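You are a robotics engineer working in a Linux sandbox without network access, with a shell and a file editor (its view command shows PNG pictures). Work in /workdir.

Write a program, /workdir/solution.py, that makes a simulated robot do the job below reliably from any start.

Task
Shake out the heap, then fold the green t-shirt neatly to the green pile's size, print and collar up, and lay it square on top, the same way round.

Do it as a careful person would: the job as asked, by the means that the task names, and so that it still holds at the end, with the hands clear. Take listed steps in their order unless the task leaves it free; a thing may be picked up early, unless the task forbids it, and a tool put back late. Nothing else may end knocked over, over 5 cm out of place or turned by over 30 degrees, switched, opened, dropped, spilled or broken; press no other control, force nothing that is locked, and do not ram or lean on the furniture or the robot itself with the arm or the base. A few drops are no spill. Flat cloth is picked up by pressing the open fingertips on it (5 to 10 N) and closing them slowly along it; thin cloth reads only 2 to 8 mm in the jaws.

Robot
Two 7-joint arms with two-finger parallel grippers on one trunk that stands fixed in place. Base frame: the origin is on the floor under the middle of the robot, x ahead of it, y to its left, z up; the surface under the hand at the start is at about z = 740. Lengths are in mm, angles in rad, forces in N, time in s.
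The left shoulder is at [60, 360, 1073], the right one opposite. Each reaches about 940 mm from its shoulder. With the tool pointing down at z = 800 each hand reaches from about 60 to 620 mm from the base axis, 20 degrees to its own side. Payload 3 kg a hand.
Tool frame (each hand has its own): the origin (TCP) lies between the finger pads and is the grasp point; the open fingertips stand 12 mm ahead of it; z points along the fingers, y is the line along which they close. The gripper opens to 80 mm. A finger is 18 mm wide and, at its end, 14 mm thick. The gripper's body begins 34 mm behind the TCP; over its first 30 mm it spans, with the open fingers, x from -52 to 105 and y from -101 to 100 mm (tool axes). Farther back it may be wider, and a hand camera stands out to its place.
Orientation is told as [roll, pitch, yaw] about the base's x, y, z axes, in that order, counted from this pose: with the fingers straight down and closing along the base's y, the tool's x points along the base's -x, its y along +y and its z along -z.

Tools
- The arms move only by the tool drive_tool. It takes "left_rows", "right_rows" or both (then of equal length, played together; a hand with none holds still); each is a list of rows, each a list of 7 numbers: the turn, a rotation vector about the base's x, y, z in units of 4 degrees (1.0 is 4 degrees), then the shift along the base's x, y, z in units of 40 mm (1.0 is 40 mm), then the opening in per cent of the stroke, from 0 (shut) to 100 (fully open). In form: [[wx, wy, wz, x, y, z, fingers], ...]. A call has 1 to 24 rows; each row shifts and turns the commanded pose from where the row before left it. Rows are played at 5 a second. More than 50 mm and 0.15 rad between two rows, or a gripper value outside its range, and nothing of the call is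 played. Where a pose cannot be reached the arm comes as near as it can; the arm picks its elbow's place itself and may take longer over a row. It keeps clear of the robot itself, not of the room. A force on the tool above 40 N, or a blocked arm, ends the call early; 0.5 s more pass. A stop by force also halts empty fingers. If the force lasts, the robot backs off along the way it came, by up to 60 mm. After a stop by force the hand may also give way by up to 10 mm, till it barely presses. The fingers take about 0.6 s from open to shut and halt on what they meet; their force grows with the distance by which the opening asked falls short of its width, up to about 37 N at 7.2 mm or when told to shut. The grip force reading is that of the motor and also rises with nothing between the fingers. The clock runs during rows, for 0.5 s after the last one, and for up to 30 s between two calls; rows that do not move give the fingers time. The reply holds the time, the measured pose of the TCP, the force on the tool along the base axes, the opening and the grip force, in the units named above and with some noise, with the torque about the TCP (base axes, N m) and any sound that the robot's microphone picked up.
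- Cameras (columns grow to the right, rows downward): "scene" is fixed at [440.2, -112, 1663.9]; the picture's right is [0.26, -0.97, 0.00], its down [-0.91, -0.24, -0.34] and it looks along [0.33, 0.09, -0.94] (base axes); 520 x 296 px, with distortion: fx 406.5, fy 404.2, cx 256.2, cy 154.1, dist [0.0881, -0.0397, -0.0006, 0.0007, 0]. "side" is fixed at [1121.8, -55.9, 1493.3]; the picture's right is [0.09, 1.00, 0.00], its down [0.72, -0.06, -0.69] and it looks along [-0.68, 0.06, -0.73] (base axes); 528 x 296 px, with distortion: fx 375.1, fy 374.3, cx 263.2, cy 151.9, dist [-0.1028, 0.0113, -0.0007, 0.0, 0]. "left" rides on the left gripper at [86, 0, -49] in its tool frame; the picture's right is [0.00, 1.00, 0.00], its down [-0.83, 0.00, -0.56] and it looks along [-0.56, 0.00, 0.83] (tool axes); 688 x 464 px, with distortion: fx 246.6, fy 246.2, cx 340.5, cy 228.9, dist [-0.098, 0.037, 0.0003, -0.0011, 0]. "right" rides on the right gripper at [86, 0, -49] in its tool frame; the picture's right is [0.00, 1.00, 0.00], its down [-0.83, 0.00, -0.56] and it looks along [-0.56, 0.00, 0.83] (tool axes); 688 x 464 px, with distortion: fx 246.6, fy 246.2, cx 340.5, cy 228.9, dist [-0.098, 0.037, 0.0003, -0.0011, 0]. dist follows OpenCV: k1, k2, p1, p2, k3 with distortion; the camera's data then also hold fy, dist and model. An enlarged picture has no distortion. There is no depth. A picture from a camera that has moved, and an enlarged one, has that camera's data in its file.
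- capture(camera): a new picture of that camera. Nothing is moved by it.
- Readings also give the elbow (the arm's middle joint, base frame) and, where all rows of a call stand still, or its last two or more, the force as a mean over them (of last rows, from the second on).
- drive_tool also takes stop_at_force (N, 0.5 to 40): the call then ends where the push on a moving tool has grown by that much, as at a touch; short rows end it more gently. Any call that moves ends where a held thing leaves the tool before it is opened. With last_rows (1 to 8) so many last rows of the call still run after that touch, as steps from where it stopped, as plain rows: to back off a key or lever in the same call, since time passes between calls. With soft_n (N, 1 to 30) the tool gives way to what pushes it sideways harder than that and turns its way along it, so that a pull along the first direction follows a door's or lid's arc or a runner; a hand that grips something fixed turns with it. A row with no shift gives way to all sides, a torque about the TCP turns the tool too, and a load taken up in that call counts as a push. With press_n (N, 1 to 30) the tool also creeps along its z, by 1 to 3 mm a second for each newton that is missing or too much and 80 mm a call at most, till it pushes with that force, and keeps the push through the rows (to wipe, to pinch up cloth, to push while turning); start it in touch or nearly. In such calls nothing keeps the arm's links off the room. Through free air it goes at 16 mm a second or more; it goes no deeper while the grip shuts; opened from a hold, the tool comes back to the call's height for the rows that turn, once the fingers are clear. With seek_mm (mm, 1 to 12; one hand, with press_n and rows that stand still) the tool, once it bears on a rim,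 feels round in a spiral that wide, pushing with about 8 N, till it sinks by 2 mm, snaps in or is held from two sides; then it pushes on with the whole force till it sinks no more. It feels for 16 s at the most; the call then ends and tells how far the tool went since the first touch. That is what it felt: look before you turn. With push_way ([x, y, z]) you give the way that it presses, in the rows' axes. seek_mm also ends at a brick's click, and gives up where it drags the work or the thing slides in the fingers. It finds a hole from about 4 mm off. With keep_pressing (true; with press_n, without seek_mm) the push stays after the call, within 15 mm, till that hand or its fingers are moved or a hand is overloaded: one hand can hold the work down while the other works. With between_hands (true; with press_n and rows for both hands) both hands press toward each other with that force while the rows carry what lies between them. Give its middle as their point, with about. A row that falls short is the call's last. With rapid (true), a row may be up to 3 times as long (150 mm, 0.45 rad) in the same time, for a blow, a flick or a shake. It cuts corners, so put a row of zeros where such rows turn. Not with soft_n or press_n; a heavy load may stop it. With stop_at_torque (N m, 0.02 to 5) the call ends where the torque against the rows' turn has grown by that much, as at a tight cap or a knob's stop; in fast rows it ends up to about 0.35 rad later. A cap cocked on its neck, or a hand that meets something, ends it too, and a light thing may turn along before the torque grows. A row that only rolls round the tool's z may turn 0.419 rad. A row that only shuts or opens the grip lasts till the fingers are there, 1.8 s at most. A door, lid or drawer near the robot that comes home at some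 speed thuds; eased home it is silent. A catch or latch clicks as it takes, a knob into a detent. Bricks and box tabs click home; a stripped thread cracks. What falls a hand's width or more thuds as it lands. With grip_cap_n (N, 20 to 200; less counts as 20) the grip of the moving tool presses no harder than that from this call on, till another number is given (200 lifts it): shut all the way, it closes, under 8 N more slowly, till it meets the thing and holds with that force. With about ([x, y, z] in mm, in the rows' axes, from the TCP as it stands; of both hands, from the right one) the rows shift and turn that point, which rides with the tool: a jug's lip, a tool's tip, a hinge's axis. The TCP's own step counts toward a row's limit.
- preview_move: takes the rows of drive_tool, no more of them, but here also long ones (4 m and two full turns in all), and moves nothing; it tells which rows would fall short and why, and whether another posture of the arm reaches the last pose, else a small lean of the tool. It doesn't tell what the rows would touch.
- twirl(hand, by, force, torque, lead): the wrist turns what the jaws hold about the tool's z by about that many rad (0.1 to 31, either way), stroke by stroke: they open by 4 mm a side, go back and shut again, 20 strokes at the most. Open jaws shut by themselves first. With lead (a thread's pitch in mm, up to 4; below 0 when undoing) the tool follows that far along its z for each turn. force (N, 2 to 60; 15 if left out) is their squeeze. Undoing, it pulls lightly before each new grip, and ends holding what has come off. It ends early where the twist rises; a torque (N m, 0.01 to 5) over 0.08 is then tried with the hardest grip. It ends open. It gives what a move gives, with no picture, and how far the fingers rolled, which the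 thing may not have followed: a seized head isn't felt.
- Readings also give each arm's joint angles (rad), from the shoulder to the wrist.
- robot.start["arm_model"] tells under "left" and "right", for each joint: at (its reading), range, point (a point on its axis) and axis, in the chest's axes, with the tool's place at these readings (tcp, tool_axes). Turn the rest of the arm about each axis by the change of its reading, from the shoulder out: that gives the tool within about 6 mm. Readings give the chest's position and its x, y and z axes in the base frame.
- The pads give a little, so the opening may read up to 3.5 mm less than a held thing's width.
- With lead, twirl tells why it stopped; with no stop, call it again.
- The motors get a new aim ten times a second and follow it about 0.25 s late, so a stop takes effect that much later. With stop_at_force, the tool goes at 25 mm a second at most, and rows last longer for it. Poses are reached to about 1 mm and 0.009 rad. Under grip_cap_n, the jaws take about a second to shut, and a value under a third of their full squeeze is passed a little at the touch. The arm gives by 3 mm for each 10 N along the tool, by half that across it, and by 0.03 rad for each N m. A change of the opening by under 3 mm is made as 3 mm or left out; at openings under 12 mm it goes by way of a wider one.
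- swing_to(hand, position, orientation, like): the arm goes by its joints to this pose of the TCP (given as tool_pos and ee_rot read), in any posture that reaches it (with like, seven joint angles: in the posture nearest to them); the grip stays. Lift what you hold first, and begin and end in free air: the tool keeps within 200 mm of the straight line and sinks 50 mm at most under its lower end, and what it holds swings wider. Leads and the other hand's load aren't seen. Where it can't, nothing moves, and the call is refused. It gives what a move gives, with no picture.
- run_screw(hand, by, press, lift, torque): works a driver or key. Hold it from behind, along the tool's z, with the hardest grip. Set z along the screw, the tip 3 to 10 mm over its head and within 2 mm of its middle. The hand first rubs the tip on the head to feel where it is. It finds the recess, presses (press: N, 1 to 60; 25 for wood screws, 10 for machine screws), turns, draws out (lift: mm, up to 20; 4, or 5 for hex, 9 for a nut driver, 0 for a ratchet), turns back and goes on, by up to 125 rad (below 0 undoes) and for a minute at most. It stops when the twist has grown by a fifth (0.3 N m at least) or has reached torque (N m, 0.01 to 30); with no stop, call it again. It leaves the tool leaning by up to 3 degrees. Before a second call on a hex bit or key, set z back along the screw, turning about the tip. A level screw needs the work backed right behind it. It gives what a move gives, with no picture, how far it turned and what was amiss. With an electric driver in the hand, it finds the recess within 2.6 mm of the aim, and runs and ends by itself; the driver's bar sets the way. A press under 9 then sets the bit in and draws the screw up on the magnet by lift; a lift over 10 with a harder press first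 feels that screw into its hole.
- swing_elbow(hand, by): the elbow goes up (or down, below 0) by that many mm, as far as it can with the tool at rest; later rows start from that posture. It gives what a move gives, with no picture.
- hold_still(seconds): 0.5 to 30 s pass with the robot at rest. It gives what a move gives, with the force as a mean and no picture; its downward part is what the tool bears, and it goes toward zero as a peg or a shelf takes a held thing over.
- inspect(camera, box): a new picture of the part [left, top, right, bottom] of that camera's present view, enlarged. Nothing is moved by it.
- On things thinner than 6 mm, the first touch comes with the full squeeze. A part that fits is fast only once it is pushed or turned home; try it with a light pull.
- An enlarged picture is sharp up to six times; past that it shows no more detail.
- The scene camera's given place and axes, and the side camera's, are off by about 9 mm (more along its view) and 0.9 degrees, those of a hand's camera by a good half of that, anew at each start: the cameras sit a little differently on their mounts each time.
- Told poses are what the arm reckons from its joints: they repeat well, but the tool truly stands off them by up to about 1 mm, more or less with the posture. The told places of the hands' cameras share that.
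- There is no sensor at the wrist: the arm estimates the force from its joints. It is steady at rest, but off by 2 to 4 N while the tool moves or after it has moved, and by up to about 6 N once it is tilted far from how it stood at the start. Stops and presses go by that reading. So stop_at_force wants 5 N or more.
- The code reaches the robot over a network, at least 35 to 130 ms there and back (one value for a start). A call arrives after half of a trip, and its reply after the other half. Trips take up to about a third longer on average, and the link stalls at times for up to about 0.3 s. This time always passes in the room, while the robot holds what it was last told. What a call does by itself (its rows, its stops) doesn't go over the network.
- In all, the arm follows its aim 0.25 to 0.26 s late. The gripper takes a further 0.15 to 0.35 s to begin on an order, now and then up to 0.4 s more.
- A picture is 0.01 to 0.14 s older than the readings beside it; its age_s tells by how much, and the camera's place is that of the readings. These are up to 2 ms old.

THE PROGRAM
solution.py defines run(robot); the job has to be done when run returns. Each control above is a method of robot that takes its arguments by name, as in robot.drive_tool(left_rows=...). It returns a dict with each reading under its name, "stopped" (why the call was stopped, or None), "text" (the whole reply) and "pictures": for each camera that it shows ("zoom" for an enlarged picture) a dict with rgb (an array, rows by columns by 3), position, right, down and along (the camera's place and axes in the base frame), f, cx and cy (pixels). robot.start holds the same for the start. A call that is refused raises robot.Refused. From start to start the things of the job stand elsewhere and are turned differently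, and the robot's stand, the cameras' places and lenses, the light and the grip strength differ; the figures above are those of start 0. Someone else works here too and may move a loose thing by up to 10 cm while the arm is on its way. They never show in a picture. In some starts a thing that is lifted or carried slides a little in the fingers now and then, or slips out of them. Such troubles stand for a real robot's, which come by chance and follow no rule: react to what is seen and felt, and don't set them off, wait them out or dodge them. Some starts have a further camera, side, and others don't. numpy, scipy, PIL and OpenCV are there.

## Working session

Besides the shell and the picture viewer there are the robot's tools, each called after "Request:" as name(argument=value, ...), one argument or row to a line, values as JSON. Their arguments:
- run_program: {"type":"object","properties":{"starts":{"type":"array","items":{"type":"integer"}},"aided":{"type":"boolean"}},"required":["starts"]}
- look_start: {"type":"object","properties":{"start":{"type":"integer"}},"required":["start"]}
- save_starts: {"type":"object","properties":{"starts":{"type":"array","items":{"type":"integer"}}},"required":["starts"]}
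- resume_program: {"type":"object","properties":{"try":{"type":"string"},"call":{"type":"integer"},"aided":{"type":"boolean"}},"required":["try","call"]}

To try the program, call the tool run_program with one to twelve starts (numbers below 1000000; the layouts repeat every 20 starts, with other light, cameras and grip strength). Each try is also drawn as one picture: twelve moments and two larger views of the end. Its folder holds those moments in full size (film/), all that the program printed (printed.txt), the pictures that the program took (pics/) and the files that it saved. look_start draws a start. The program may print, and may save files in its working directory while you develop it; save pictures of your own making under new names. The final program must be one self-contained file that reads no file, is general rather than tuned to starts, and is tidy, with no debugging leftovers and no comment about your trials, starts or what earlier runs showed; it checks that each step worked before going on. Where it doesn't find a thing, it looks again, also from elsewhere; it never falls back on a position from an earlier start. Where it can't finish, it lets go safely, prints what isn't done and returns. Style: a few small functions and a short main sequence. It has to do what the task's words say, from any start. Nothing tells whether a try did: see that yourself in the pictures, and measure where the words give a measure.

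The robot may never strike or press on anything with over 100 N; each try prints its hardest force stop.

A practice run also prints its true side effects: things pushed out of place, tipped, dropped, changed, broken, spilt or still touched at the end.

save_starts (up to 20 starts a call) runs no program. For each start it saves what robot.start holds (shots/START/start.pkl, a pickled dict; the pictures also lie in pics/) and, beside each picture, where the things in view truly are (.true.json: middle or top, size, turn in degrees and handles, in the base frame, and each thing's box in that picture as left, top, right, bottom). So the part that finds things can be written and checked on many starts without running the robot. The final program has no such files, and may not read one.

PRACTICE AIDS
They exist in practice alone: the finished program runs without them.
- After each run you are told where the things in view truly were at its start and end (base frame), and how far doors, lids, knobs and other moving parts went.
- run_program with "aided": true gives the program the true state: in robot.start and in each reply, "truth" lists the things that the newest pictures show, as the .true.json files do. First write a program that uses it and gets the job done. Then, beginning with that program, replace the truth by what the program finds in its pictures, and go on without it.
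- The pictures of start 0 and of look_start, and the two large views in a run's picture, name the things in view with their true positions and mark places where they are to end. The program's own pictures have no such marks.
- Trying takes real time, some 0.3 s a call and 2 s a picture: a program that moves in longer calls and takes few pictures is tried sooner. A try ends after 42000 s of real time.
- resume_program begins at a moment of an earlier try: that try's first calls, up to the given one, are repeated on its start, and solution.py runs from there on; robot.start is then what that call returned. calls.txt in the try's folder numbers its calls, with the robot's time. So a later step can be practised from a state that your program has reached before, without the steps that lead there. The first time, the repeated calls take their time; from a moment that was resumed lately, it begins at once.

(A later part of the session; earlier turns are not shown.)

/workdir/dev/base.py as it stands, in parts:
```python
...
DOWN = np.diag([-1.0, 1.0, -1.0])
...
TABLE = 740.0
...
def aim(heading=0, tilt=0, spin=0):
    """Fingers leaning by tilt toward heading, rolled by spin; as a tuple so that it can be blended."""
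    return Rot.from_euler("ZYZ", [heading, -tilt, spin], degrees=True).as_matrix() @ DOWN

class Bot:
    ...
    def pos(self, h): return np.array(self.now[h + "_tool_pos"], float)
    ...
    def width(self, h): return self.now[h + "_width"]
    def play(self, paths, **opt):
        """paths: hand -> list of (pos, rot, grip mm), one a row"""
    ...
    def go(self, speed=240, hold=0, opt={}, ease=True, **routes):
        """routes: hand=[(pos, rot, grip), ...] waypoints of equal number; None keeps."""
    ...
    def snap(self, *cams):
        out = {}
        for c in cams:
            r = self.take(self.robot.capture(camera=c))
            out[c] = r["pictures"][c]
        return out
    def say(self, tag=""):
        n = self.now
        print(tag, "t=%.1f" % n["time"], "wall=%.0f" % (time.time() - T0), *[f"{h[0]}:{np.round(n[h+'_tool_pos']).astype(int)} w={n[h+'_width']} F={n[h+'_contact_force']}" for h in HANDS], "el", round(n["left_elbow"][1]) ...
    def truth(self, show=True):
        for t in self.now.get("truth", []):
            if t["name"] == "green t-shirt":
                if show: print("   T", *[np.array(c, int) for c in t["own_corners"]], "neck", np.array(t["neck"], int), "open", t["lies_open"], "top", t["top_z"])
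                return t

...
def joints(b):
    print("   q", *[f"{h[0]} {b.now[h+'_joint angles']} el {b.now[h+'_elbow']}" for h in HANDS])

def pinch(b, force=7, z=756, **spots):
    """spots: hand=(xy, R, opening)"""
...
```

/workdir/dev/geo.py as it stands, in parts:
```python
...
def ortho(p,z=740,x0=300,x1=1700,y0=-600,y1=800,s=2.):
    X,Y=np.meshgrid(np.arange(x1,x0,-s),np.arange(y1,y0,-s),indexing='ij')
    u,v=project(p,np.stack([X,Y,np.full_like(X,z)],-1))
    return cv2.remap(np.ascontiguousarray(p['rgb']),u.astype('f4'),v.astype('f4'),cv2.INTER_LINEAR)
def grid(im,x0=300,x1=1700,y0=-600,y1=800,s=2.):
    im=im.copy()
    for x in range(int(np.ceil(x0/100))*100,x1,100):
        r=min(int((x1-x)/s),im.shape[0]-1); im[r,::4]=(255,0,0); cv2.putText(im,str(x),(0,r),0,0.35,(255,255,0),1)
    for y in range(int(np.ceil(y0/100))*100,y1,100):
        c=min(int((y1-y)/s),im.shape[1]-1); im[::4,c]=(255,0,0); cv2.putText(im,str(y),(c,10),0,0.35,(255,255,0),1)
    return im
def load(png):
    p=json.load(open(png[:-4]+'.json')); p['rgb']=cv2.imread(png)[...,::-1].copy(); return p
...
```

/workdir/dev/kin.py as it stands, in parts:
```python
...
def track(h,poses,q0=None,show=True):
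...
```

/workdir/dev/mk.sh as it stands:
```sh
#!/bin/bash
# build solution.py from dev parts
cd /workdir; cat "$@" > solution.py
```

View /workdir/dev/v.png

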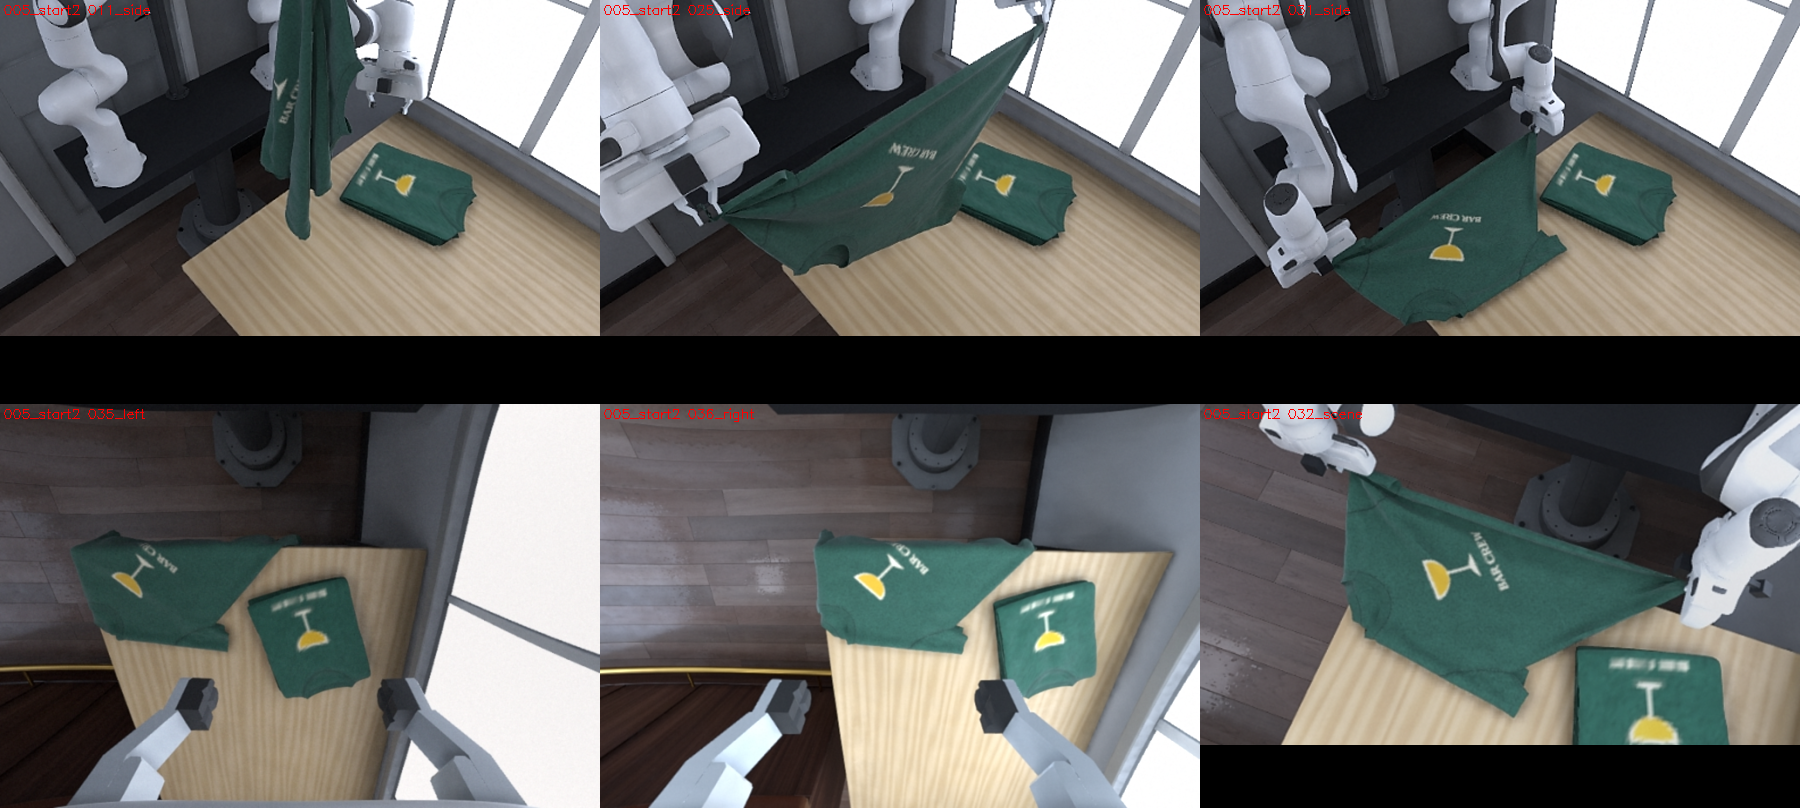

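```bash
cd /workdir; cat > dev/e4.py <<'EOF'

def run(robot):
    b = Bot(robot)
    D = 760
    def both(pts, y=300, **k):
        b.go(left=[([x, y, z], aim(-10, tl, -80)) for x, z, tl in pts], right=[([x, y - D, z], aim(0, tl)) for x, z, tl in pts], **k)
    both([(450, 1350, 30)], speed=250, hold=5)
    b.snap("side"); b.say("rest"); b.truth()
    both([(900, 1350, 60)], speed=749, ease=False)
    b.say("swung")
    for i in range(14):
        b.snap("side"); t = b.truth(False)
        print("  %.2f" % b.now["time"], np.round(b.pos("left")[[0, 2]]), np.array(t["own_corners"], int)[[1, 3]][:, [0, 2]].ravel(), np.array(t["neck"], int)[[0, 2]], np.array(t["centre"], int)[[0, 2]], b.now["pictures"]["side"].get("age_s"))
    both([(940, 1270, 70)], speed=200, hold=1)
    both([(800, 1080, 45), (560, 850, 10), (380, 800, 0)], speed=250)
    b.snap("side", "scene"); b.say("down"); b.truth()
    b.go(speed=250, left=[([450, 290, 850], aim(-10, 0, -80)), ([530, 280, 810],)], right=[([450, -420, 850], aim()), ([540, -370, 780],)])
    b.go(right=(None, None, 50))
    b.go(speed=400, right=[(b.pos("right") + [0, 0, 100],), ([540, -200, 1230], aim(0, -15), 80)])
    b.snap("right", "side", "scene"); b.say("end"); b.truth()
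EOF
dev/mk.sh dev/base.py dev/e4.py
```

```text
(no output)
```

Request:
resume_program(
  try="005_start2",
  call=18,
  aided=true,
)

```text
start 2: the program ran to its end; ended at 45 s after 27 calls; force stops 0; side effects: staff tee is still touched; picture: runs/006_start2/film.png
truly, at the start (base frame, mm): green t-shirt middle [698.0, -233.0, 784.0], its own corners (two of the hem, then the upper outer ends) [[792.0, -225.0, 743.0], [688.0, -251.0, 742.0], [779.0, -108.0, 752.0], [767.0, -292.0, 741.0]], the middle of its top edge [589.0, -201.0, 744.0], 12% lying open; folded green t-shirt middle [768.0, 250.0, 769.0], turned -72.0 degrees; folded green t-shirt middle [772.0, 243.0, 749.0], turned -75.0 degrees
truly, at the end (base frame, mm): green t-shirt middle [480.0, 265.0, 349.0], its own corners (two of the hem, then the upper outer ends) [[526.0, 289.0, 777.0], [520.0, 354.0, 398.0], [475.0, 170.0, 44.0], [495.0, 292.0, 245.0]], the middle of its top edge [464.0, 348.0, 85.0], 7% lying open; folded green t-shirt middle [768.0, 250.0, 769.0], turned -72.0 degrees; folded green t-shirt middle [772.0, 243.0, 749.0], turned -75.0 degrees
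rest t=30.2 wall=317 l:[ 450  299 1350] w=2.9 F=[0.7, -1.9, -0.9] r:[ 450 -459 1350] w=3.4 F=[1.5, 1.4, -1.8] el 369
   T [ 463  304 1323] [ 419    2 1041] [ 449 -459 1354] [438  38 852] neck [ 416 -308 1004] open 0.13 top 1362.0
swung t=32.0 wall=332 l:[ 899  299 1352] w=2.6 F=[-0.3, -1.0, -0.5] r:[ 899 -460 1352] w=3.4 F=[1.7, 1.1, -1.1] el 344
  32.00 [ 899. 1352.] [ 896 1042  976  861] [ 929 1003] [ 925 1161] 0.045
  32.00 [ 899. 1352.] [ 897 1037  941  853] [903 998] [ 914 1155] 0.036
  32.00 [ 899. 1352.] [ 889 1038  906  849] [881 997] [ 903 1154] 0.026
  32.00 [ 899. 1352.] [ 873 1043  884  854] [ 861 1000] [ 894 1157] 0.017
  32.00 [ 899. 1352.] [ 847 1046  871  855] [ 853 1003] [ 889 1158] 0.03
  32.00 [ 899. 1352.] [ 831 1050  858  856] [ 846 1003] [ 886 1158] 0.031
  32.00 [ 899. 1352.] [ 837 1048  853  856] [ 848 1002] [ 887 1158] 0.021
  32.00 [ 899. 1352.] [ 857 1043  859  856] [ 858 1001] [ 891 1157] 0.045
  32.00 [ 899. 1352.] [ 873 1041  878  854] [871 999] [ 897 1157] 0.035
  32.00 [ 899. 1352.] [ 883 1040  905  852] [888 999] [ 904 1157] 0.026
  32.00 [ 899. 1352.] [ 886 1040  933  853] [903 999] [ 910 1157] 0.016
  32.00 [ 899. 1352.] [ 888 1040  954  855] [911 999] [ 914 1157] 0.04
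  32.00 [ 899. 1352.] [ 885 1040  967  856] [912 999] [ 916 1157] 0.03
  32.00 [ 899. 1352.] [ 881 1040  968  856] [910 999] [ 915 1157] 0.021
down t=39.0 wall=414 l:[379 299 801] w=2.6 F=[0.7, -2.6, -0.4] r:[ 379 -461  801] w=3.4 F=[1.7, 0.2, -1.9] el 337
   T [387 308 771] [592 -12 742] [ 380 -459  804] [809   4 750] neck [ 643 -334  742] open 0.6 top 810.0
end t=44.4 wall=471 l:[530 281 809] w=2.6 F=[-0.1, -0.6, -1.6] r:[ 539 -201 1230] w=80.1 F=[2.1, 0.3, -0.8] el 326
   T [526 289 777] [517 359 399] [478 178  43] [495 296 245] neck [462 351  86] open 0.07 top 807.0
```

View /workdir/runs/006_start2/film.png

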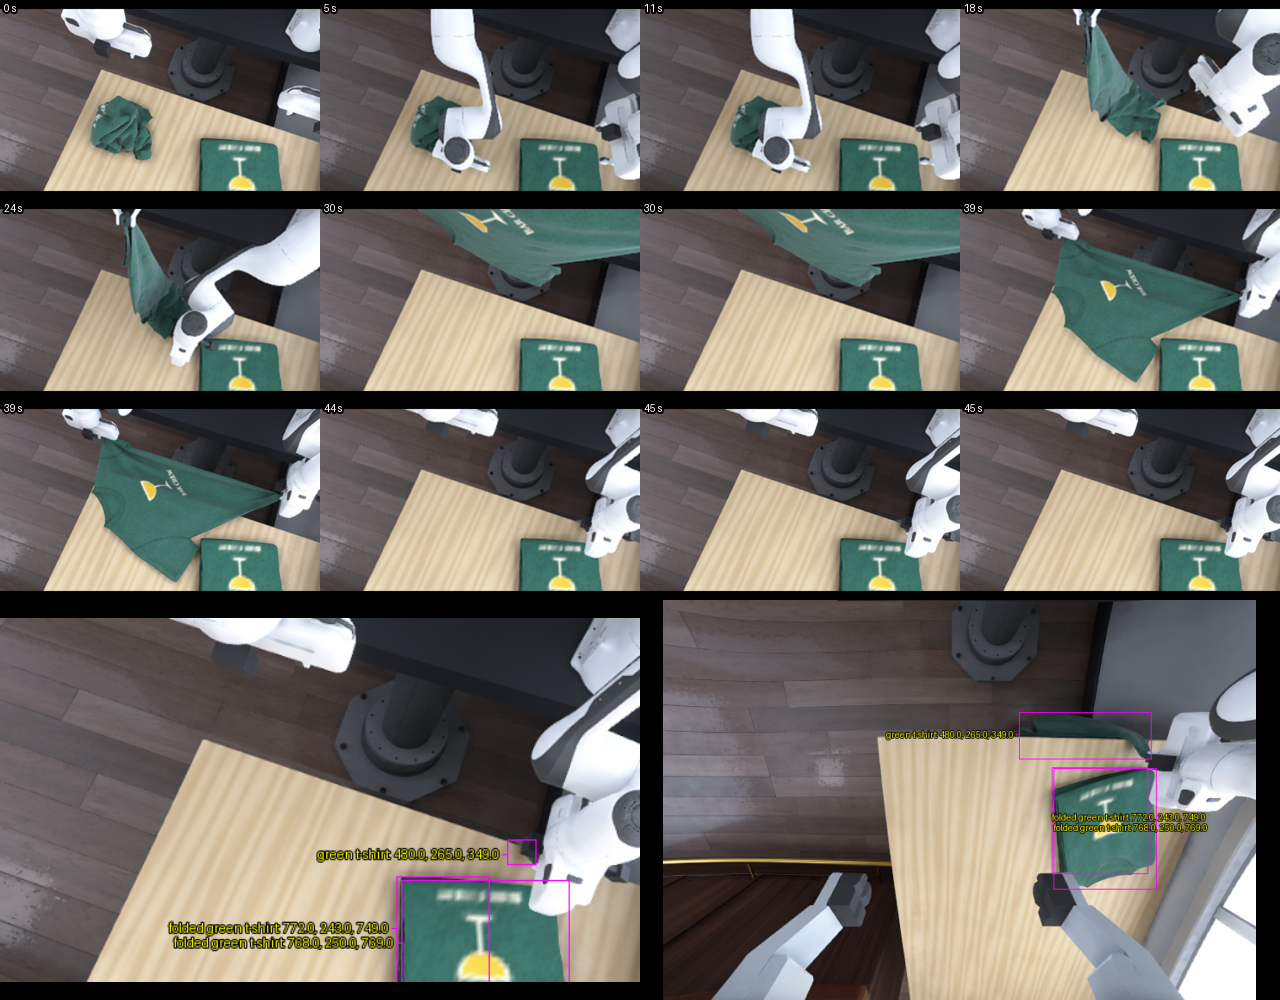

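```bash
cd /workdir; ls runs/006_start2/pics | tail -12; cat runs/006_start2/calls.txt | tail -30 | awk '{printf "%s:%s:%s ", $1,$2,$4}'; python3 - <<'EOF'
import sys; sys.path.insert(0,'dev')
from geo import *
import glob
fs=sorted(glob.glob('runs/006_start2/pics/*_scene.png')); gs=sorted(glob.glob('runs/006_start2/pics/*_side.png'))
a=grid(ortho(load(fs[-2]),742,300,1000,-550,450,1.25),300,1000,-550,450,1.25)
b=grid(ortho(load(gs[-2]),742,300,1000,-550,450,1.25),300,1000,-550,450,1.25)
cv2.imwrite('dev/v.png',np.hstack([a,b])[...,::-1])
EOF
```

```text
041_side.json
041_side.png
045_side.json
045_side.png
046_scene.json
046_scene.png
051_right.json
051_right.png
052_side.json
052_side.png
053_scene.json
053_scene.png
16:22.6:drive_tool 17:24.2:drive_tool 18:27.2:drive_tool 19:30.2:drive_tool 20:30.3:capture 21:32.0:drive_tool 22:32.1:capture 23:32.2:capture 24:32.3:capture 25:32.4:capture 26:32.5:capture 27:32.6:capture 28:32.6:capture 29:32.7:capture 30:32.8:capture 31:32.9:capture 32:33.0:capture 33:33.1:capture 34:33.2:capture 35:33.3:capture 36:34.9:drive_tool 37:39.0:drive_tool 38:39.1:capture 39:39.2:capture 40:41.0:drive_tool 41:42.2:drive_tool 42:44.4:drive_tool 43:44.4:capture 44:44.5:capture 45:44.6:capture 
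```

View /workdir/dev/v.png

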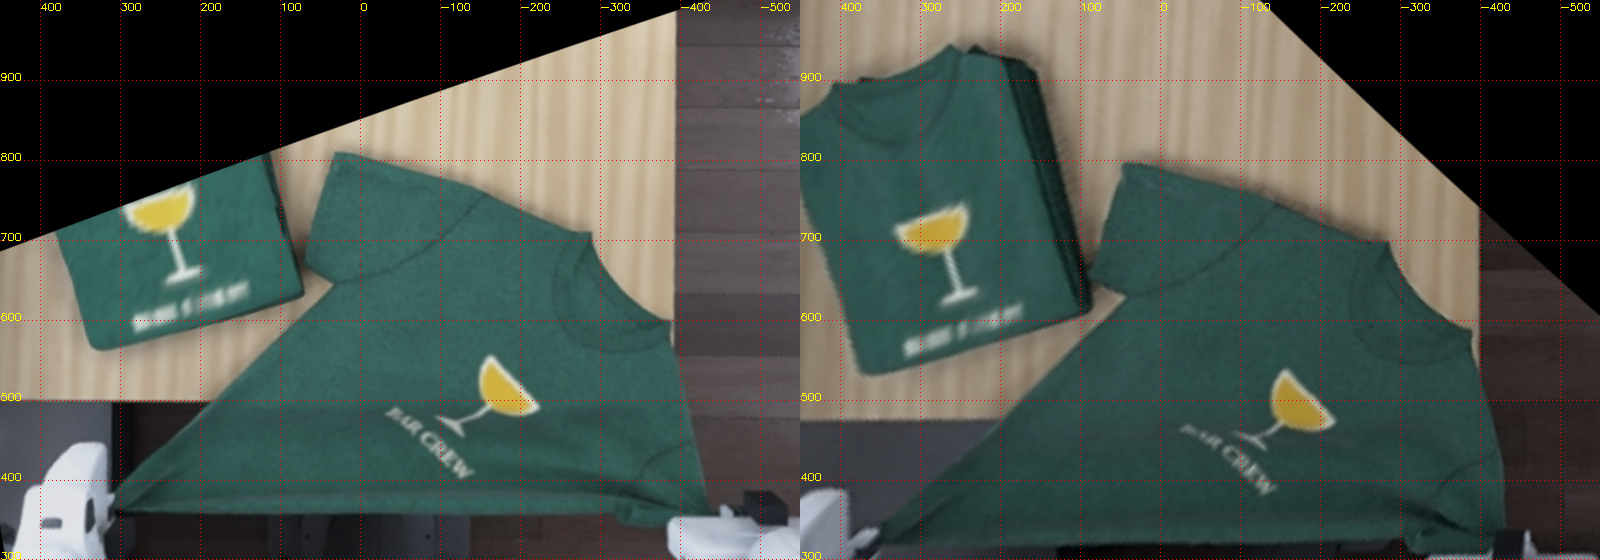

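```bash
cd /workdir; cat > dev/e5.py <<'EOF'

def run(robot):
    b = Bot(robot)
    def piles(tag):
        b.snap("scene")
        print(tag, [(np.array(t["centre"], int).tolist(), t["yaw"]) for t in b.now["truth"] if t["name"].startswith("folded")])
    def timed(tag, pts, rapid=True):
        t0 = b.now["time"]; q0 = np.array(b.now["right_joint angles"])
        b.play({"right": [(np.array(p, float), R, 80) for p, R in pts]})
        print(tag, "rows", len(pts), "dt %.2f" % (b.now["time"] - t0 - 0.5), "dq", np.round(np.array(b.now["right_joint angles"]) - q0, 2), np.round(b.pos("right")))
    R = aim(0, 45, 90)
    b.go(speed=400, right=([500, -360, 1250], R))
    timed("x150", [([650, -360, 1250], R)])
    timed("x150", [([800, -360, 1250], R)])
    timed("x100", [([900, -360, 1250], R)])
    timed("z150", [([900, -360, 1100], R)])
    timed("back3", [([750, -360, 1100], R), ([600, -360, 1100], R), ([450, -360, 1100], R)])
    timed("fwd3", [([600, -360, 1100], R), ([750, -360, 1100], R), ([900, -360, 1100], R)])
    timed("back4", [([800, -360, 1100], R), ([700, -360, 1100], R), ([600, -360, 1100], R), ([500, -360, 1100], R)])
    timed("fwd6", [([500 + 60 * i, -360, 1100], R) for i in range(1, 7)])
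    timed("y3", [([800, -230, 1100], R), ([760, -90, 1100], R), ([700, 40, 1100], R)])
    timed("z3", [([700, 40, 1250], R), ([700, 40, 1400], R)])
    for z in (1250, 1150):
        for x in (960, 980, 1000):
            b.go(speed=240, right=([x, -360, z], aim(0, 75, 90)))
            b.say("reach")
    b.go(speed=400, right=([560, -200, 1100], aim()))
    piles("before")
    pinch(b, z=795, left=([720, 300], aim(-90), 40))
    b.go(speed=200, left=(b.pos("left") + [0, 0, 60],))
    b.say("lifted"); piles("pinched")
    b.go(left=(None, None, 40))
    b.go(speed=200, left=([720, 300, 795],))
    b.go(hold=1, opt=dict(press_n=7), left=(None,))
    b.go(speed=100, opt=dict(press_n=7), left=(b.pos("left") + [-25, 0, 0],))
    b.say("stroked"); piles("stroked")
    b.go(speed=200, left=(b.pos("left") + [0, 0, 100],))
    piles("end")
EOF
dev/mk.sh dev/base.py dev/e5.py
```

```text
(no output)
```

Request:
run_program(
  starts=[0],
  aided=true,
)

```text
start 0: the program crashed; ended at 3 s after 2 calls; force stops 0; side effects: none; picture: runs/007_start0/film.png
truly, at the start (base frame, mm): green t-shirt middle [698.0, -232.0, 784.0], its own corners (two of the hem, then the upper outer ends) [[792.0, -225.0, 743.0], [688.0, -251.0, 742.0], [779.0, -107.0, 752.0], [767.0, -292.0, 741.0]], the middle of its top edge [589.0, -201.0, 744.0], 12% lying open; folded green t-shirt middle [836.0, 265.0, 769.0], turned -83.0 degrees; folded green t-shirt middle [841.0, 264.0, 749.0], turned -86.0 degrees
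truly, at the end (base frame, mm): green t-shirt middle [698.0, -232.0, 784.0], its own corners (two of the hem, then the upper outer ends) [[792.0, -225.0, 743.0], [688.0, -251.0, 742.0], [779.0, -107.0, 752.0], [767.0, -292.0, 741.0]], the middle of its top edge [589.0, -201.0, 744.0], 12% lying open; folded green t-shirt middle [836.0, 265.0, 769.0], turned -83.0 degrees; folded green t-shirt middle [841.0, 264.0, 749.0], turned -86.0 degrees
Traceback (most recent call last):
  File "solution.py", line 128, in run
    timed("x150", [([650, -360, 1250], R)])
    ~~~~~^^^^^^^^^^^^^^^^^^^^^^^^^^^^^^^^^^
  File "solution.py", line 124, in timed
    b.play({"right": [(np.array(p, float), R, 80) for p, R in pts]})
    ~~~~~~^^^^^^^^^^^^^^^^^^^^^^^^^^^^^^^^^^^^^^^^^^^^^^^^^^^^^^^^^^
  File "solution.py", line 49, in play
    r = self.take(self.robot.drive_tool(**args, **opt, **({"rapid": True} if big > 1 else {})))
                  ~~~~~~~~~~~~~~~~~~~~~^^^^^^^^^^^^^^^^^^^^^^^^^^^^^^^^^^^^^^^^^^^^^^^^^^^^^^^
Refused: row 1 steps farther than a row can; nothing moved
```

```bash
cd /workdir; sed -i 's/b.play({"right": \[(np.array(p, float), R, 80) for p, R in pts\]})/b.play({"right": [(b.pos("right") + 0.96 * (np.array(p, float) - b.pos("right")), R, 80) for p, R in pts]}) if np.linalg.norm(b.pos("right") - pts[0][0]) < 155 else (b.go(right=(np.array(pts[0][0]) + 145 * (b.pos("right") - pts[0][0]) \/ np.linalg.norm(b.pos("right") - pts[0][0]),)), timed(tag + "*", pts))/' dev/e5.py; dev/mk.sh dev/base.py dev/e5.py; python3 -c "import ast;ast.parse(open('solution.py').read())"
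```

```text
(no output)
```

Request:
run_program(
  starts=[0],
  aided=true,
)

```text
start 0: the program ran to its end; ended at 47 s after 33 calls; force stops 0; side effects: none; picture: runs/008_start0/film.png
truly, at the start (base frame, mm): green t-shirt middle [698.0, -232.0, 784.0], its own corners (two of the hem, then the upper outer ends) [[792.0, -225.0, 743.0], [688.0, -251.0, 742.0], [779.0, -107.0, 752.0], [767.0, -292.0, 741.0]], the middle of its top edge [589.0, -201.0, 744.0], 12% lying open; folded green t-shirt middle [836.0, 265.0, 769.0], turned -83.0 degrees; folded green t-shirt middle [841.0, 264.0, 749.0], turned -86.0 degrees
truly, at the end (base frame, mm): green t-shirt middle [698.0, -232.0, 784.0], its own corners (two of the hem, then the upper outer ends) [[792.0, -225.0, 743.0], [688.0, -251.0, 742.0], [779.0, -107.0, 752.0], [767.0, -292.0, 741.0]], the middle of its top edge [589.0, -201.0, 744.0], 12% lying open; folded green t-shirt middle [835.0, 265.0, 769.0], turned -83.0 degrees; folded green t-shirt middle [840.0, 264.0, 749.0], turned -86.0 degrees
x150 rows 1 dt 0.40 dq [ 0.18  0.47 -0.19 -0.37  0.11 -0.11 -0.09] [ 643. -361. 1251.]
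x150* rows 1 dt 0.60 dq [ 0.04  0.5  -0.11 -0.49  0.55  0.06 -0.36] [ 795. -358. 1249.]
x150 rows 1 dt 2.10 dq [ 0.05  0.54 -0.13 -0.53  0.57  0.05 -0.38] [ 795. -358. 1249.]
x100 rows 1 dt 0.50 dq [-0.23  0.39  0.1  -0.56  0.18  0.2  -0.03] [ 894. -362. 1251.]
z150 rows 1 dt 0.30 dq [-0.01  0.06  0.1   0.26  0.11 -0.34 -0.14] [ 899. -360. 1110.]
back3 rows 3 dt 2.00 dq [-0.11 -1.39  0.03  1.54 -1.33 -0.18  0.88] [ 469. -360. 1095.]
fwd3 rows 3 dt 2.70 dq [ 0.15  1.34 -0.06 -1.45  1.34  0.16 -0.89] [ 884. -361. 1101.]
back4 rows 4 dt 1.60 dq [-0.16 -1.15  0.08  1.33 -1.34 -0.26  0.93] [ 515. -359. 1098.]
fwd6 rows 6 dt 2.40 dq [ 0.24  1.03 -0.13 -1.14  1.39  0.21 -1.  ] [ 845. -361. 1102.]
y3 rows 3 dt 0.80 dq [ 1.07  0.18 -0.61  0.1  -0.32  0.09  0.92] [ 706.   24. 1101.]
z3 rows 2 dt 1.60 dq [-0.25 -0.06 -0.   -0.81 -0.    0.74 -0.08] [ 701.   41. 1386.]
reach t=25.7 wall=15 l:[ 600  252 1029] w=79.9 F=[1.0, -1.0, 1.0] r:[ 960 -360 1250] w=79.9 F=[1.9, -2.1, -2.4] el 342
reach t=26.5 wall=16 l:[ 600  252 1029] w=79.9 F=[1.0, -0.1, 0.7] r:[ 979 -358 1252] w=79.9 F=[1.6, -0.9, -2.5] el 342
  MISS right 14 [1000. -360. 1250.]
reach t=28.3 wall=17 l:[ 600  252 1029] w=79.9 F=[-1.2, 0.1, 2.1] r:[ 986 -361 1249] w=79.9 F=[0.8, -0.8, -2.1] el 342
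reach t=29.9 wall=18 l:[ 600  251 1029] w=79.9 F=[-1.5, -0.2, 1.9] r:[ 960 -361 1149] w=79.9 F=[2.5, 1.3, -1.7] el 342
reach t=30.7 wall=19 l:[ 600  252 1029] w=79.9 F=[-1.6, -0.7, 1.2] r:[ 980 -360 1153] w=79.9 F=[0.9, -1.7, -1.5] el 342
reach t=31.6 wall=19 l:[ 600  253 1029] w=79.9 F=[-1.6, -2.1, 0.4] r:[1000 -359 1149] w=79.9 F=[1.0, 0.7, -1.7] el 342
before [([836, 265, 769], -83.0), ([841, 264, 749], -86.0)]
pressed t=39.3 wall=24 l:[719 300 792] w=40.0 F=[-0.7, 0.6, 1.8] r:[ 560 -202 1099] w=79.9 F=[0.4, -0.3, 0.8] el 363
shut t=40.5 wall=25 l:[719 300 792] w=0.0 F=[-0.7, 0.4, 1.7] r:[ 560 -202 1099] w=79.9 F=[0.5, -0.4, 0.8] el 363
lifted t=41.4 wall=26 l:[719 299 850] w=0.0 F=[-1.4, -1.4, 0.0] r:[ 561 -202 1099] w=79.9 F=[0.1, -0.4, -1.6] el 365
pinched [([836, 265, 769], -83.0), ([841, 264, 749], -86.0)]
stroked t=45.6 wall=29 l:[694 300 791] w=40.0 F=[1.1, -2.2, 0.0] r:[ 560 -202 1099] w=79.9 F=[-0.5, -1.8, -0.6] el 365
stroked [([835, 265, 769], -83.0), ([840, 264, 749], -86.0)]
end [([835, 265, 769], -83.0), ([840, 264, 749], -86.0)]
```

```bash
cd /workdir; cat >> dev/base.py <<'EOF'

def pinch2(b, force=7, **spots):
    """spots: hand=(xyz of the surface, R, opening)"""
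    up = lambda p, d: np.array(p, float) + [0, 0, d]
    b.go(speed=350, **{h: [(up(p, 110), R, o), (up(p, 40),)] for h, (p, R, o) in spots.items()})
    b.go(speed=120, **{h: (up(p, 15),) for h, (p, R, o) in spots.items()})
    for _ in range(3):
        b.go(hold=2, opt=dict(press_n=force), **{h: (None,) for h in spots})
        if min(b.now[h + "_contact_force"][2] for h in spots) > force - 2.5: break
    b.go(opt=dict(press_n=force), **{h: (None, None, 0) for h in spots})
    b.say("shut")

def tool(close, lean=0, toward=0):
    """Fingers down, turned by close about the vertical, then leaning by lean toward that heading."""
    return aim(toward, lean, close - toward)

def pose_of(a, A, c, C):
    """Map from the shirt's plane to the table that takes a to A and points c toward C."""
    z = lambda p: complex(p[0], p[1])
    r = (z(C) - z(A)) / (z(c) - z(a)); r /= abs(r)
    def f(u, w):
        p = z(A) + r * (complex(u, w) - z(a))
        return np.array([p.real, p.imag])
    return f, np.degrees(np.angle(r))

def look(b, *hands):
    b.go(speed=400, **{h: [(b.pos(h) + [0, 0, 90],), ([540, 200 if h == "left" else -200, 1230], aim(0, -15), 80)] for h in hands})
    b.snap(*hands); b.say("look"); return b.truth()
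EOF
cat > dev/e6.py <<'EOF'

def run(robot):
    b = Bot(robot)
    D = 760
    def both(pts, y=310, **k):
        b.go(left=[([x, y, z], aim(-10, tl, -80)) for x, z, tl in pts], right=[([x, y - D, z], aim(0, tl)) for x, z, tl in pts], **k)
    both([(965, 1265, 75)], speed=200, hold=1)
    both([(800, 1080, 45), (560, 840, 10), (495, 785, 0)], speed=250)
    b.say("down")
    b.go(right=(None, None, 50))
    t = look(b, "right")
    f, a = pose_of((0, 11), t["neck"], (345, 160), t["own_corners"][3])
    print("pose", f(0, 0), a, f(222, 645))
    pinch2(b, right=([*f(143, 52), TABLE], tool(a + 90, 18, 15), 40))
    L, R = np.array([-79, 597, 0]), lambda tl: tool(90, tl, 0)
    def side(pts, **k):
        b.go(right=[([x, y, z], R(tl)) for x, y, z, tl in pts], left=[(L + [x, y, z], tool(-90, tl, 0)) for x, y, z, tl in pts], **k)
    side([(800, -300, 1100, 30), (800, -300, 1330, 45)], speed=300, hold=2)
    b.snap("side", "left", "right"); b.say("side hold"); b.truth(); joints(b)
    side([(975, -300, 1270, 75)], speed=200, hold=1)
    side([(800, -315, 1085, 45), (560, -330, 840, 10), (497, -335, 775, 0)], speed=250)
    b.snap("side", "scene"); b.say("laid"); b.truth(); joints(b)
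    b.go(speed=150, left=[([450, 262, 825],), ([520, 260, 835],), ([585, 258, 800],)])
    b.go(left=(None, None, 40), right=(None, None, 40))
    look(b, "left", "right"); b.snap("side", "scene")
EOF
dev/mk.sh dev/base.py dev/e6.py; python3 - <<'EOF'
import sys; sys.path.insert(0,'/workdir/dev')
from kin import *; from base import *
track('right',[([540,-200,1230],aim(0,-15)),([855,-200,860],tool(131,18,15)),([855,-200,755],tool(131,18,15)),([800,-300,1330],tool(90,45,0)),([975,-300,1270],tool(90,75,0)),([497,-335,775],tool(90))])
track('left',[([495,310,785],tool(-90)),([721,297,1330],tool(-90,45,0)),([896,297,1270],tool(-90,75,0)),([418,262,775],tool(-90))])
EOF
```

```text
right [ 540 -200 1230] err 0/0 worst 0 q [0.16 0.   0.13 1.62 0.07 1.77 0.3 ] elbow [ 141. -336. 1389.] wrist [ 512. -226. 1452.] ymax -200
right [ 855 -200  860] err 0/0 worst 0 q [-0.04  0.99  0.34  1.24 -0.39  0.66 -1.9 ] elbow [ 367. -346. 1183.] wrist [ 716. -248. 1030.] ymax -186
right [ 855 -200  755] err 0/0 worst 0 q [-0.01  1.2   0.3   1.12 -0.42  0.56 -1.9 ] elbow [ 383. -338. 1114.] wrist [ 716. -249.  925.] ymax -208
right [ 800 -300 1330] err 0/0 worst 0 q [-0.19  0.21  0.32  1.45 -0.2   0.71 -1.37] elbow [ 206. -362. 1365.] wrist [ 593. -317. 1415.] ymax -217
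right [ 975 -300 1270] err 0/0 worst 0 q [-0.01  0.95  0.12  0.69 -0.46  0.2  -1.2 ] elbow [ 365. -352. 1189.] wrist [ 754. -332. 1244.] ymax -300
right [ 497 -335  775] err 0/0 worst 0 q [-0.27  0.38  0.25  2.56 -0.4   0.24 -1.22] elbow [ 249. -391. 1337.] wrist [ 414. -365.  982.] ymax -303
left [495 310 785] err 0/0 worst 0 q [-0.03  0.33  0.12  2.58 -0.16  0.24 -1.34] elbow [ 240.  357. 1346.] wrist [409. 330. 992.] ymax 364
left [ 721  297 1330] err 0/0 worst 0 q [-0.09 -0.06  0.19  1.79 -0.1   0.63 -1.41] elbow [ 123.  350. 1393.] wrist [ 513.  311. 1415.] ymax 364
left [ 896  297 1270] err 0/0 worst 0 q [ 0.16  0.53 -0.21  1.38 -0.63 -0.09 -0.85] elbow [ 289.  341. 1305.] wrist [ 679.  355. 1260.] ymax 364
left [418 262 775] err 0/0 worst 0 q [ 0.16  0.27  0.06  2.77 -0.16  0.1  -1.18] elbow [ 220.  328. 1356.] wrist [336. 295. 982.] ymax 360
```

Request:
resume_program(
  try="006_start2",
  call=36,
  aided=true,
)

```text
start 2: the program ran to its end; ended at 67 s after 24 calls; force stops 0; side effects: none; picture: runs/009_start2/film.png
truly, at the start (base frame, mm): green t-shirt middle [698.0, -233.0, 784.0], its own corners (two of the hem, then the upper outer ends) [[792.0, -225.0, 743.0], [688.0, -251.0, 742.0], [779.0, -108.0, 752.0], [767.0, -292.0, 741.0]], the middle of its top edge [589.0, -201.0, 744.0], 12% lying open; folded green t-shirt middle [768.0, 250.0, 769.0], turned -72.0 degrees; folded green t-shirt middle [772.0, 243.0, 749.0], turned -75.0 degrees
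truly, at the end (base frame, mm): green t-shirt middle [676.0, 222.0, 782.0], its own corners (two of the hem, then the upper outer ends) [[548.0, 260.0, 782.0], [812.0, 383.0, 781.0], [466.0, 266.0, 665.0], [817.0, 198.0, 780.0]], the middle of its top edge [632.0, -16.0, 742.0], 36% lying open
down t=39.5 wall=128 l:[494 311 786] w=2.6 F=[1.7, -2.3, 0.4] r:[ 494 -451  786] w=3.4 F=[0.5, 0.4, -1.1] el 333
look t=43.1 wall=165 l:[494 311 786] w=2.6 F=[0.3, -0.7, 0.2] r:[ 540 -200 1230] w=80.1 F=[0.3, -1.0, -0.5] el 333
   T [506 319 761] [730   6 742] [ 482 -419  661] [943  23 748] neck [ 771 -316  742] open 0.64 top 792.0
pose [ 778.03223071 -324.4585892 ] 39.73917269895869 [536.39750289 313.44552453]
  MISS right 8 [ 855. -193.  755.]
shut t=50.4 wall=226 l:[494 311 786] w=2.6 F=[0.6, -0.8, 0.1] r:[ 855 -194  758] w=0.0 F=[-1.3, -1.0, 6.0] el 333
side hold t=53.8 wall=256 l:[ 722  297 1329] w=2.6 F=[0.0, -0.8, -0.6] r:[ 800 -299 1326] w=0.0 F=[1.6, -1.7, -0.1] el 355
   T [ 748  300 1303] [810 348 900] [487 213 598] [816 198 780] neck [627 -23 742] open 0.31 top 1328.0
   q l [0.194, -0.058, -0.086, 1.787, -0.133, 0.632, -1.391] el [124.0, 355.0, 1392.9] r [0.077, 0.199, 0.017, 1.473, -0.112, 0.688, -1.424] el [203.0, -347.9, 1367.0]
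laid t=59.7 wall=310 l:[418 262 775] w=2.6 F=[2.3, -0.6, 0.3] r:[ 496 -335  776] w=0.0 F=[1.9, -1.5, -1.0] el 307
   T [438 264 756] [811 383 781] [467 265 663] [817 198 780] neck [632 -16 742] open 0.37 top 848.0
   q l [0.358, 0.267, -0.058, 2.775, 0.136, 0.099, -1.408] el [214.0, 307.0, 1355.9] r [0.005, 0.356, 0.04, 2.58, -0.054, 0.199, -1.471] el [247.0, -355.9, 1340.9]
look t=66.1 wall=368 l:[ 539  201 1229] w=79.3 F=[-0.4, -1.1, 0.1] r:[ 540 -201 1229] w=80.1 F=[1.8, -0.8, -2.1] el 337
   T [548 260 782] [812 383 781] [466 266 665] [817 198 780] neck [632 -16 742] open 0.36 top 847.0
```

```bash
cd /workdir; ls runs/009_start2/pics/*.png | tail -12; cat runs/009_start2/calls.txt | tail -25 | awk '{printf "%s:%s:%s ", $1,$2,$4}'; python3 - <<'EOF'
import sys; sys.path.insert(0,'dev')
from geo import *
import glob
fs=sorted(glob.glob('runs/009_start2/pics/*_right.png'))
p=load(fs[-3]); print(fs[-3])
a=grid(ortho(p,742,400,1100,-550,450,1.25),400,1100,-550,450,1.25)
cv2.circle(a,(int((450+194)/1.25),int((1100-855)/1.25)),4,(255,0,255),-1)
b=cv2.resize(p['rgb'],(830,560))
cv2.imwrite('dev/v.png',np.hstack([a,b])[...,::-1])
EOF
```

```text
runs/009_start2/pics/051_right.png
runs/009_start2/pics/059_side.png
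runs/009_start2/pics/060_left.png
runs/009_start2/pics/061_right.png
runs/009_start2/pics/065_side.png
runs/009_start2/pics/066_scene.png
runs/009_start2/pics/071_left.png
runs/009_start2/pics/072_right.png
runs/009_start2/pics/073_side.png
runs/009_start2/pics/074_scene.png
36:34.9:drive_tool 37:35.9:drive_tool 38:39.5:drive_tool 39:40.8:drive_tool 40:43.1:drive_tool 41:43.2:capture 42:46.4:drive_tool 43:47.4:drive_tool 44:48.6:drive_tool 45:50.4:drive_tool 46:53.8:drive_tool 47:53.8:capture 48:53.9:capture 49:54.0:capture 50:56.1:drive_tool 51:59.7:drive_tool 52:59.8:capture 53:59.9:capture 54:61.9:drive_tool 55:63.7:drive_tool 56:66.1:drive_tool 57:66.2:capture 58:66.3:capture 59:66.4:capture 60:66.5:capture runs/009_start2/pics/051_right.png
```

View /workdir/dev/v.png

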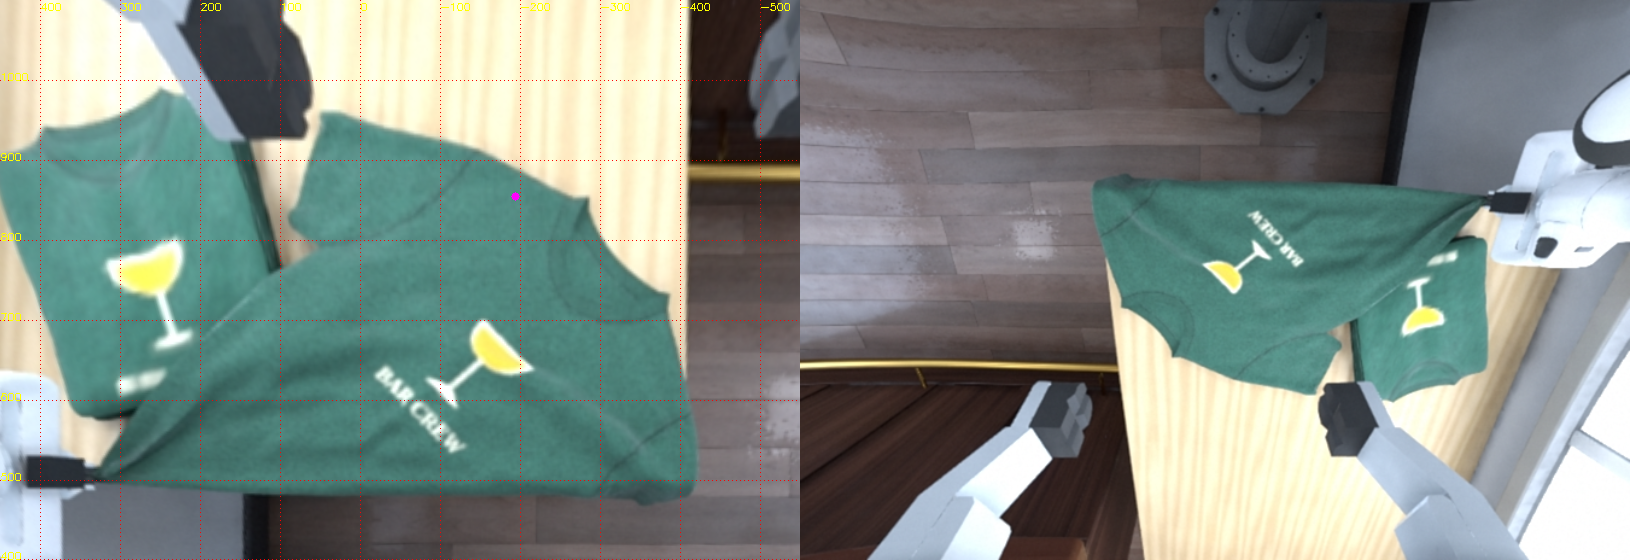

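```bash
cd /workdir; cat >> dev/base.py <<'EOF'

SHOULDER = {"left": np.array([60, 360, 1073.]), "right": np.array([60, -360, 1073.])}
def stretch(h, p, R):
    """Distance from the shoulder to the wrist's middle."""
    z = R[:, 2]; f = np.array(p, float) - 213 * z - SHOULDER[h]
    return np.hypot(f @ z, np.linalg.norm(f - (f @ z) * z) - 88)

def reach(h, p, close):
    """Fingertips level, closing along the turn close, leaning no more than the reach asks for."""
    best = None
    for off in range(0, 91, 10):
        for c in (close + off, close - off):
            for lean in (0, 5, -5, 10, -10, 15, -15, 20, -20, -25, -30):
                R = aim(c, lean); s = stretch(h, p, R)
                if s < 705: return R
                if best is None or s < best[0]: best = s, R
    return best[1]
EOF
cat > dev/e6.py <<'EOF'

def run(robot):
    b = Bot(robot)
    t = b.truth()
    f, a = pose_of((0, 11), t["neck"], (345, 160), t["own_corners"][3])
    p = np.array([*f(143, 50), TABLE]); Rp = reach("right", p + [0, 0, 14], a + 90)
    print(np.round(Rp, 2))
    pinch2(b, right=(p, Rp, 50))
    if b.width("right") < 1: return
    L, R = np.array([-79, 597, 0]), lambda tl: tool(90, tl, 0)
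    def side(pts, **k):
        b.go(right=[([x, y, z], R(tl)) for x, y, z, tl in pts], left=[(L + [x, y, z], tool(-90, tl, 0)) for x, y, z, tl in pts], **k)
    side([(800, -300, 1100, 30), (800, -300, 1330, 45)], speed=300, hold=2)
    b.snap("side", "left", "right"); b.say("side hold"); b.truth(); joints(b)
    side([(970, -300, 1270, 75)], speed=200, hold=1)
    side([(800, -315, 1085, 45), (560, -330, 840, 10), (497, -335, 775, 0)], speed=250)
    b.snap("side", "scene"); b.say("laid"); b.truth(); joints(b)
    b.go(speed=150, left=[([450, 262, 825],), ([520, 260, 835],), ([585, 258, 800],)])
    b.go(left=(None, None, 40), right=(None, None, 40))
    look(b, "left", "right"); b.snap("side", "scene")
EOF
dev/mk.sh dev/base.py dev/e6.py; python3 - <<'EOF'
import sys; sys.path.insert(0,'/workdir/dev')
from kin import *; from base import *
for p,c in [([855,-194,754],130),([910,-262,754],0),([780,0,754],90),([850,-360,754],90)]:
    R=reach('right',p,c); print(np.round(Rot.from_matrix(R@DOWN.T).as_euler('ZYX',degrees=True)),stretch('right',p,R))
    track('right',[([540,-200,1230],aim(0,-15)),(np.array(p)+[0,0,100],R),(p,R)])
EOF
```

```text
[130.  25.   0.] 700.5410753019695
right [ 540 -200 1230] err 0/0 worst 0 q [0.16 0.   0.13 1.62 0.07 1.77 0.3 ] elbow [ 141. -336. 1389.] wrist [ 512. -226. 1452.] ymax -200
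right [ 855 -194  854] err 0/0 worst 0 q [ 0.15  1.08  0.22  1.02 -0.73  0.98 -1.64] elbow [ 370. -296. 1152.] wrist [ 728. -179. 1039.] ymax -157
right [ 855 -194  754] err 0/0 worst 0 q [ 0.17  1.3   0.19  0.86 -0.75  0.91 -1.61] elbow [ 379. -288. 1081.] wrist [ 729. -181.  940.] ymax -162
[ 10. -20.  -0.] 715.8566751904431
right [ 540 -200 1230] err 0/0 worst 0 q [0.16 0.   0.13 1.62 0.07 1.77 0.3 ] elbow [ 141. -336. 1389.] wrist [ 512. -226. 1452.] ymax -200
right [ 910 -262  854] err 0/0 worst 0 q [ 0.07  1.17  0.07  0.88 -0.06  0.75 -0.05] elbow [ 382. -330. 1121.] wrist [ 758. -284. 1018.] ymax -205
right [ 910 -262  754] err 0/0 worst 0 q [ 0.09  1.49  0.07  0.55 -0.06  0.76 -0.06] elbow [ 380. -326. 1017.] wrist [ 758. -283.  918.] ymax -268
[ 90. -15.   0.] 704.8951011200604
right [ 540 -200 1230] err 0/0 worst 0 q [0.16 0.   0.13 1.62 0.07 1.77 0.3 ] elbow [ 141. -336. 1389.] wrist [ 512. -226. 1452.] ymax -200
right [780   0 854] err 0/0 worst 0 q [ 0.23  1.1   0.34  0.99 -0.07  0.98 -1.16] elbow [ 362. -261. 1148.] wrist [ 699.  -88. 1045.] ymax -26
right [780   0 754] err 0/0 worst 0 q [ 0.26  1.31  0.32  0.85 -0.08  0.91 -1.19] elbow [ 368. -251. 1078.] wrist [698. -85. 945.] ymax -26
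[100.  15.  -0.] 703.8292951061821
right [ 540 -200 1230] err 0/0 worst 0 q [0.16 0.   0.13 1.62 0.07 1.77 0.3 ] elbow [ 141. -336. 1389.] wrist [ 512. -226. 1452.] ymax -200
right [ 850 -360  854] err 0/0 worst 0 q [-0.03  1.06  0.14  0.98 -0.43  1.1  -1.51] elbow [ 376. -357. 1155.] wrist [ 755. -328. 1055.] ymax -210
right [ 850 -360  754] err 0/0 worst 0 q [-0.01  1.27  0.12  0.86 -0.45  1.02 -1.49] elbow [ 386. -354. 1087.] wrist [ 755. -330.  956.] ymax -328
```

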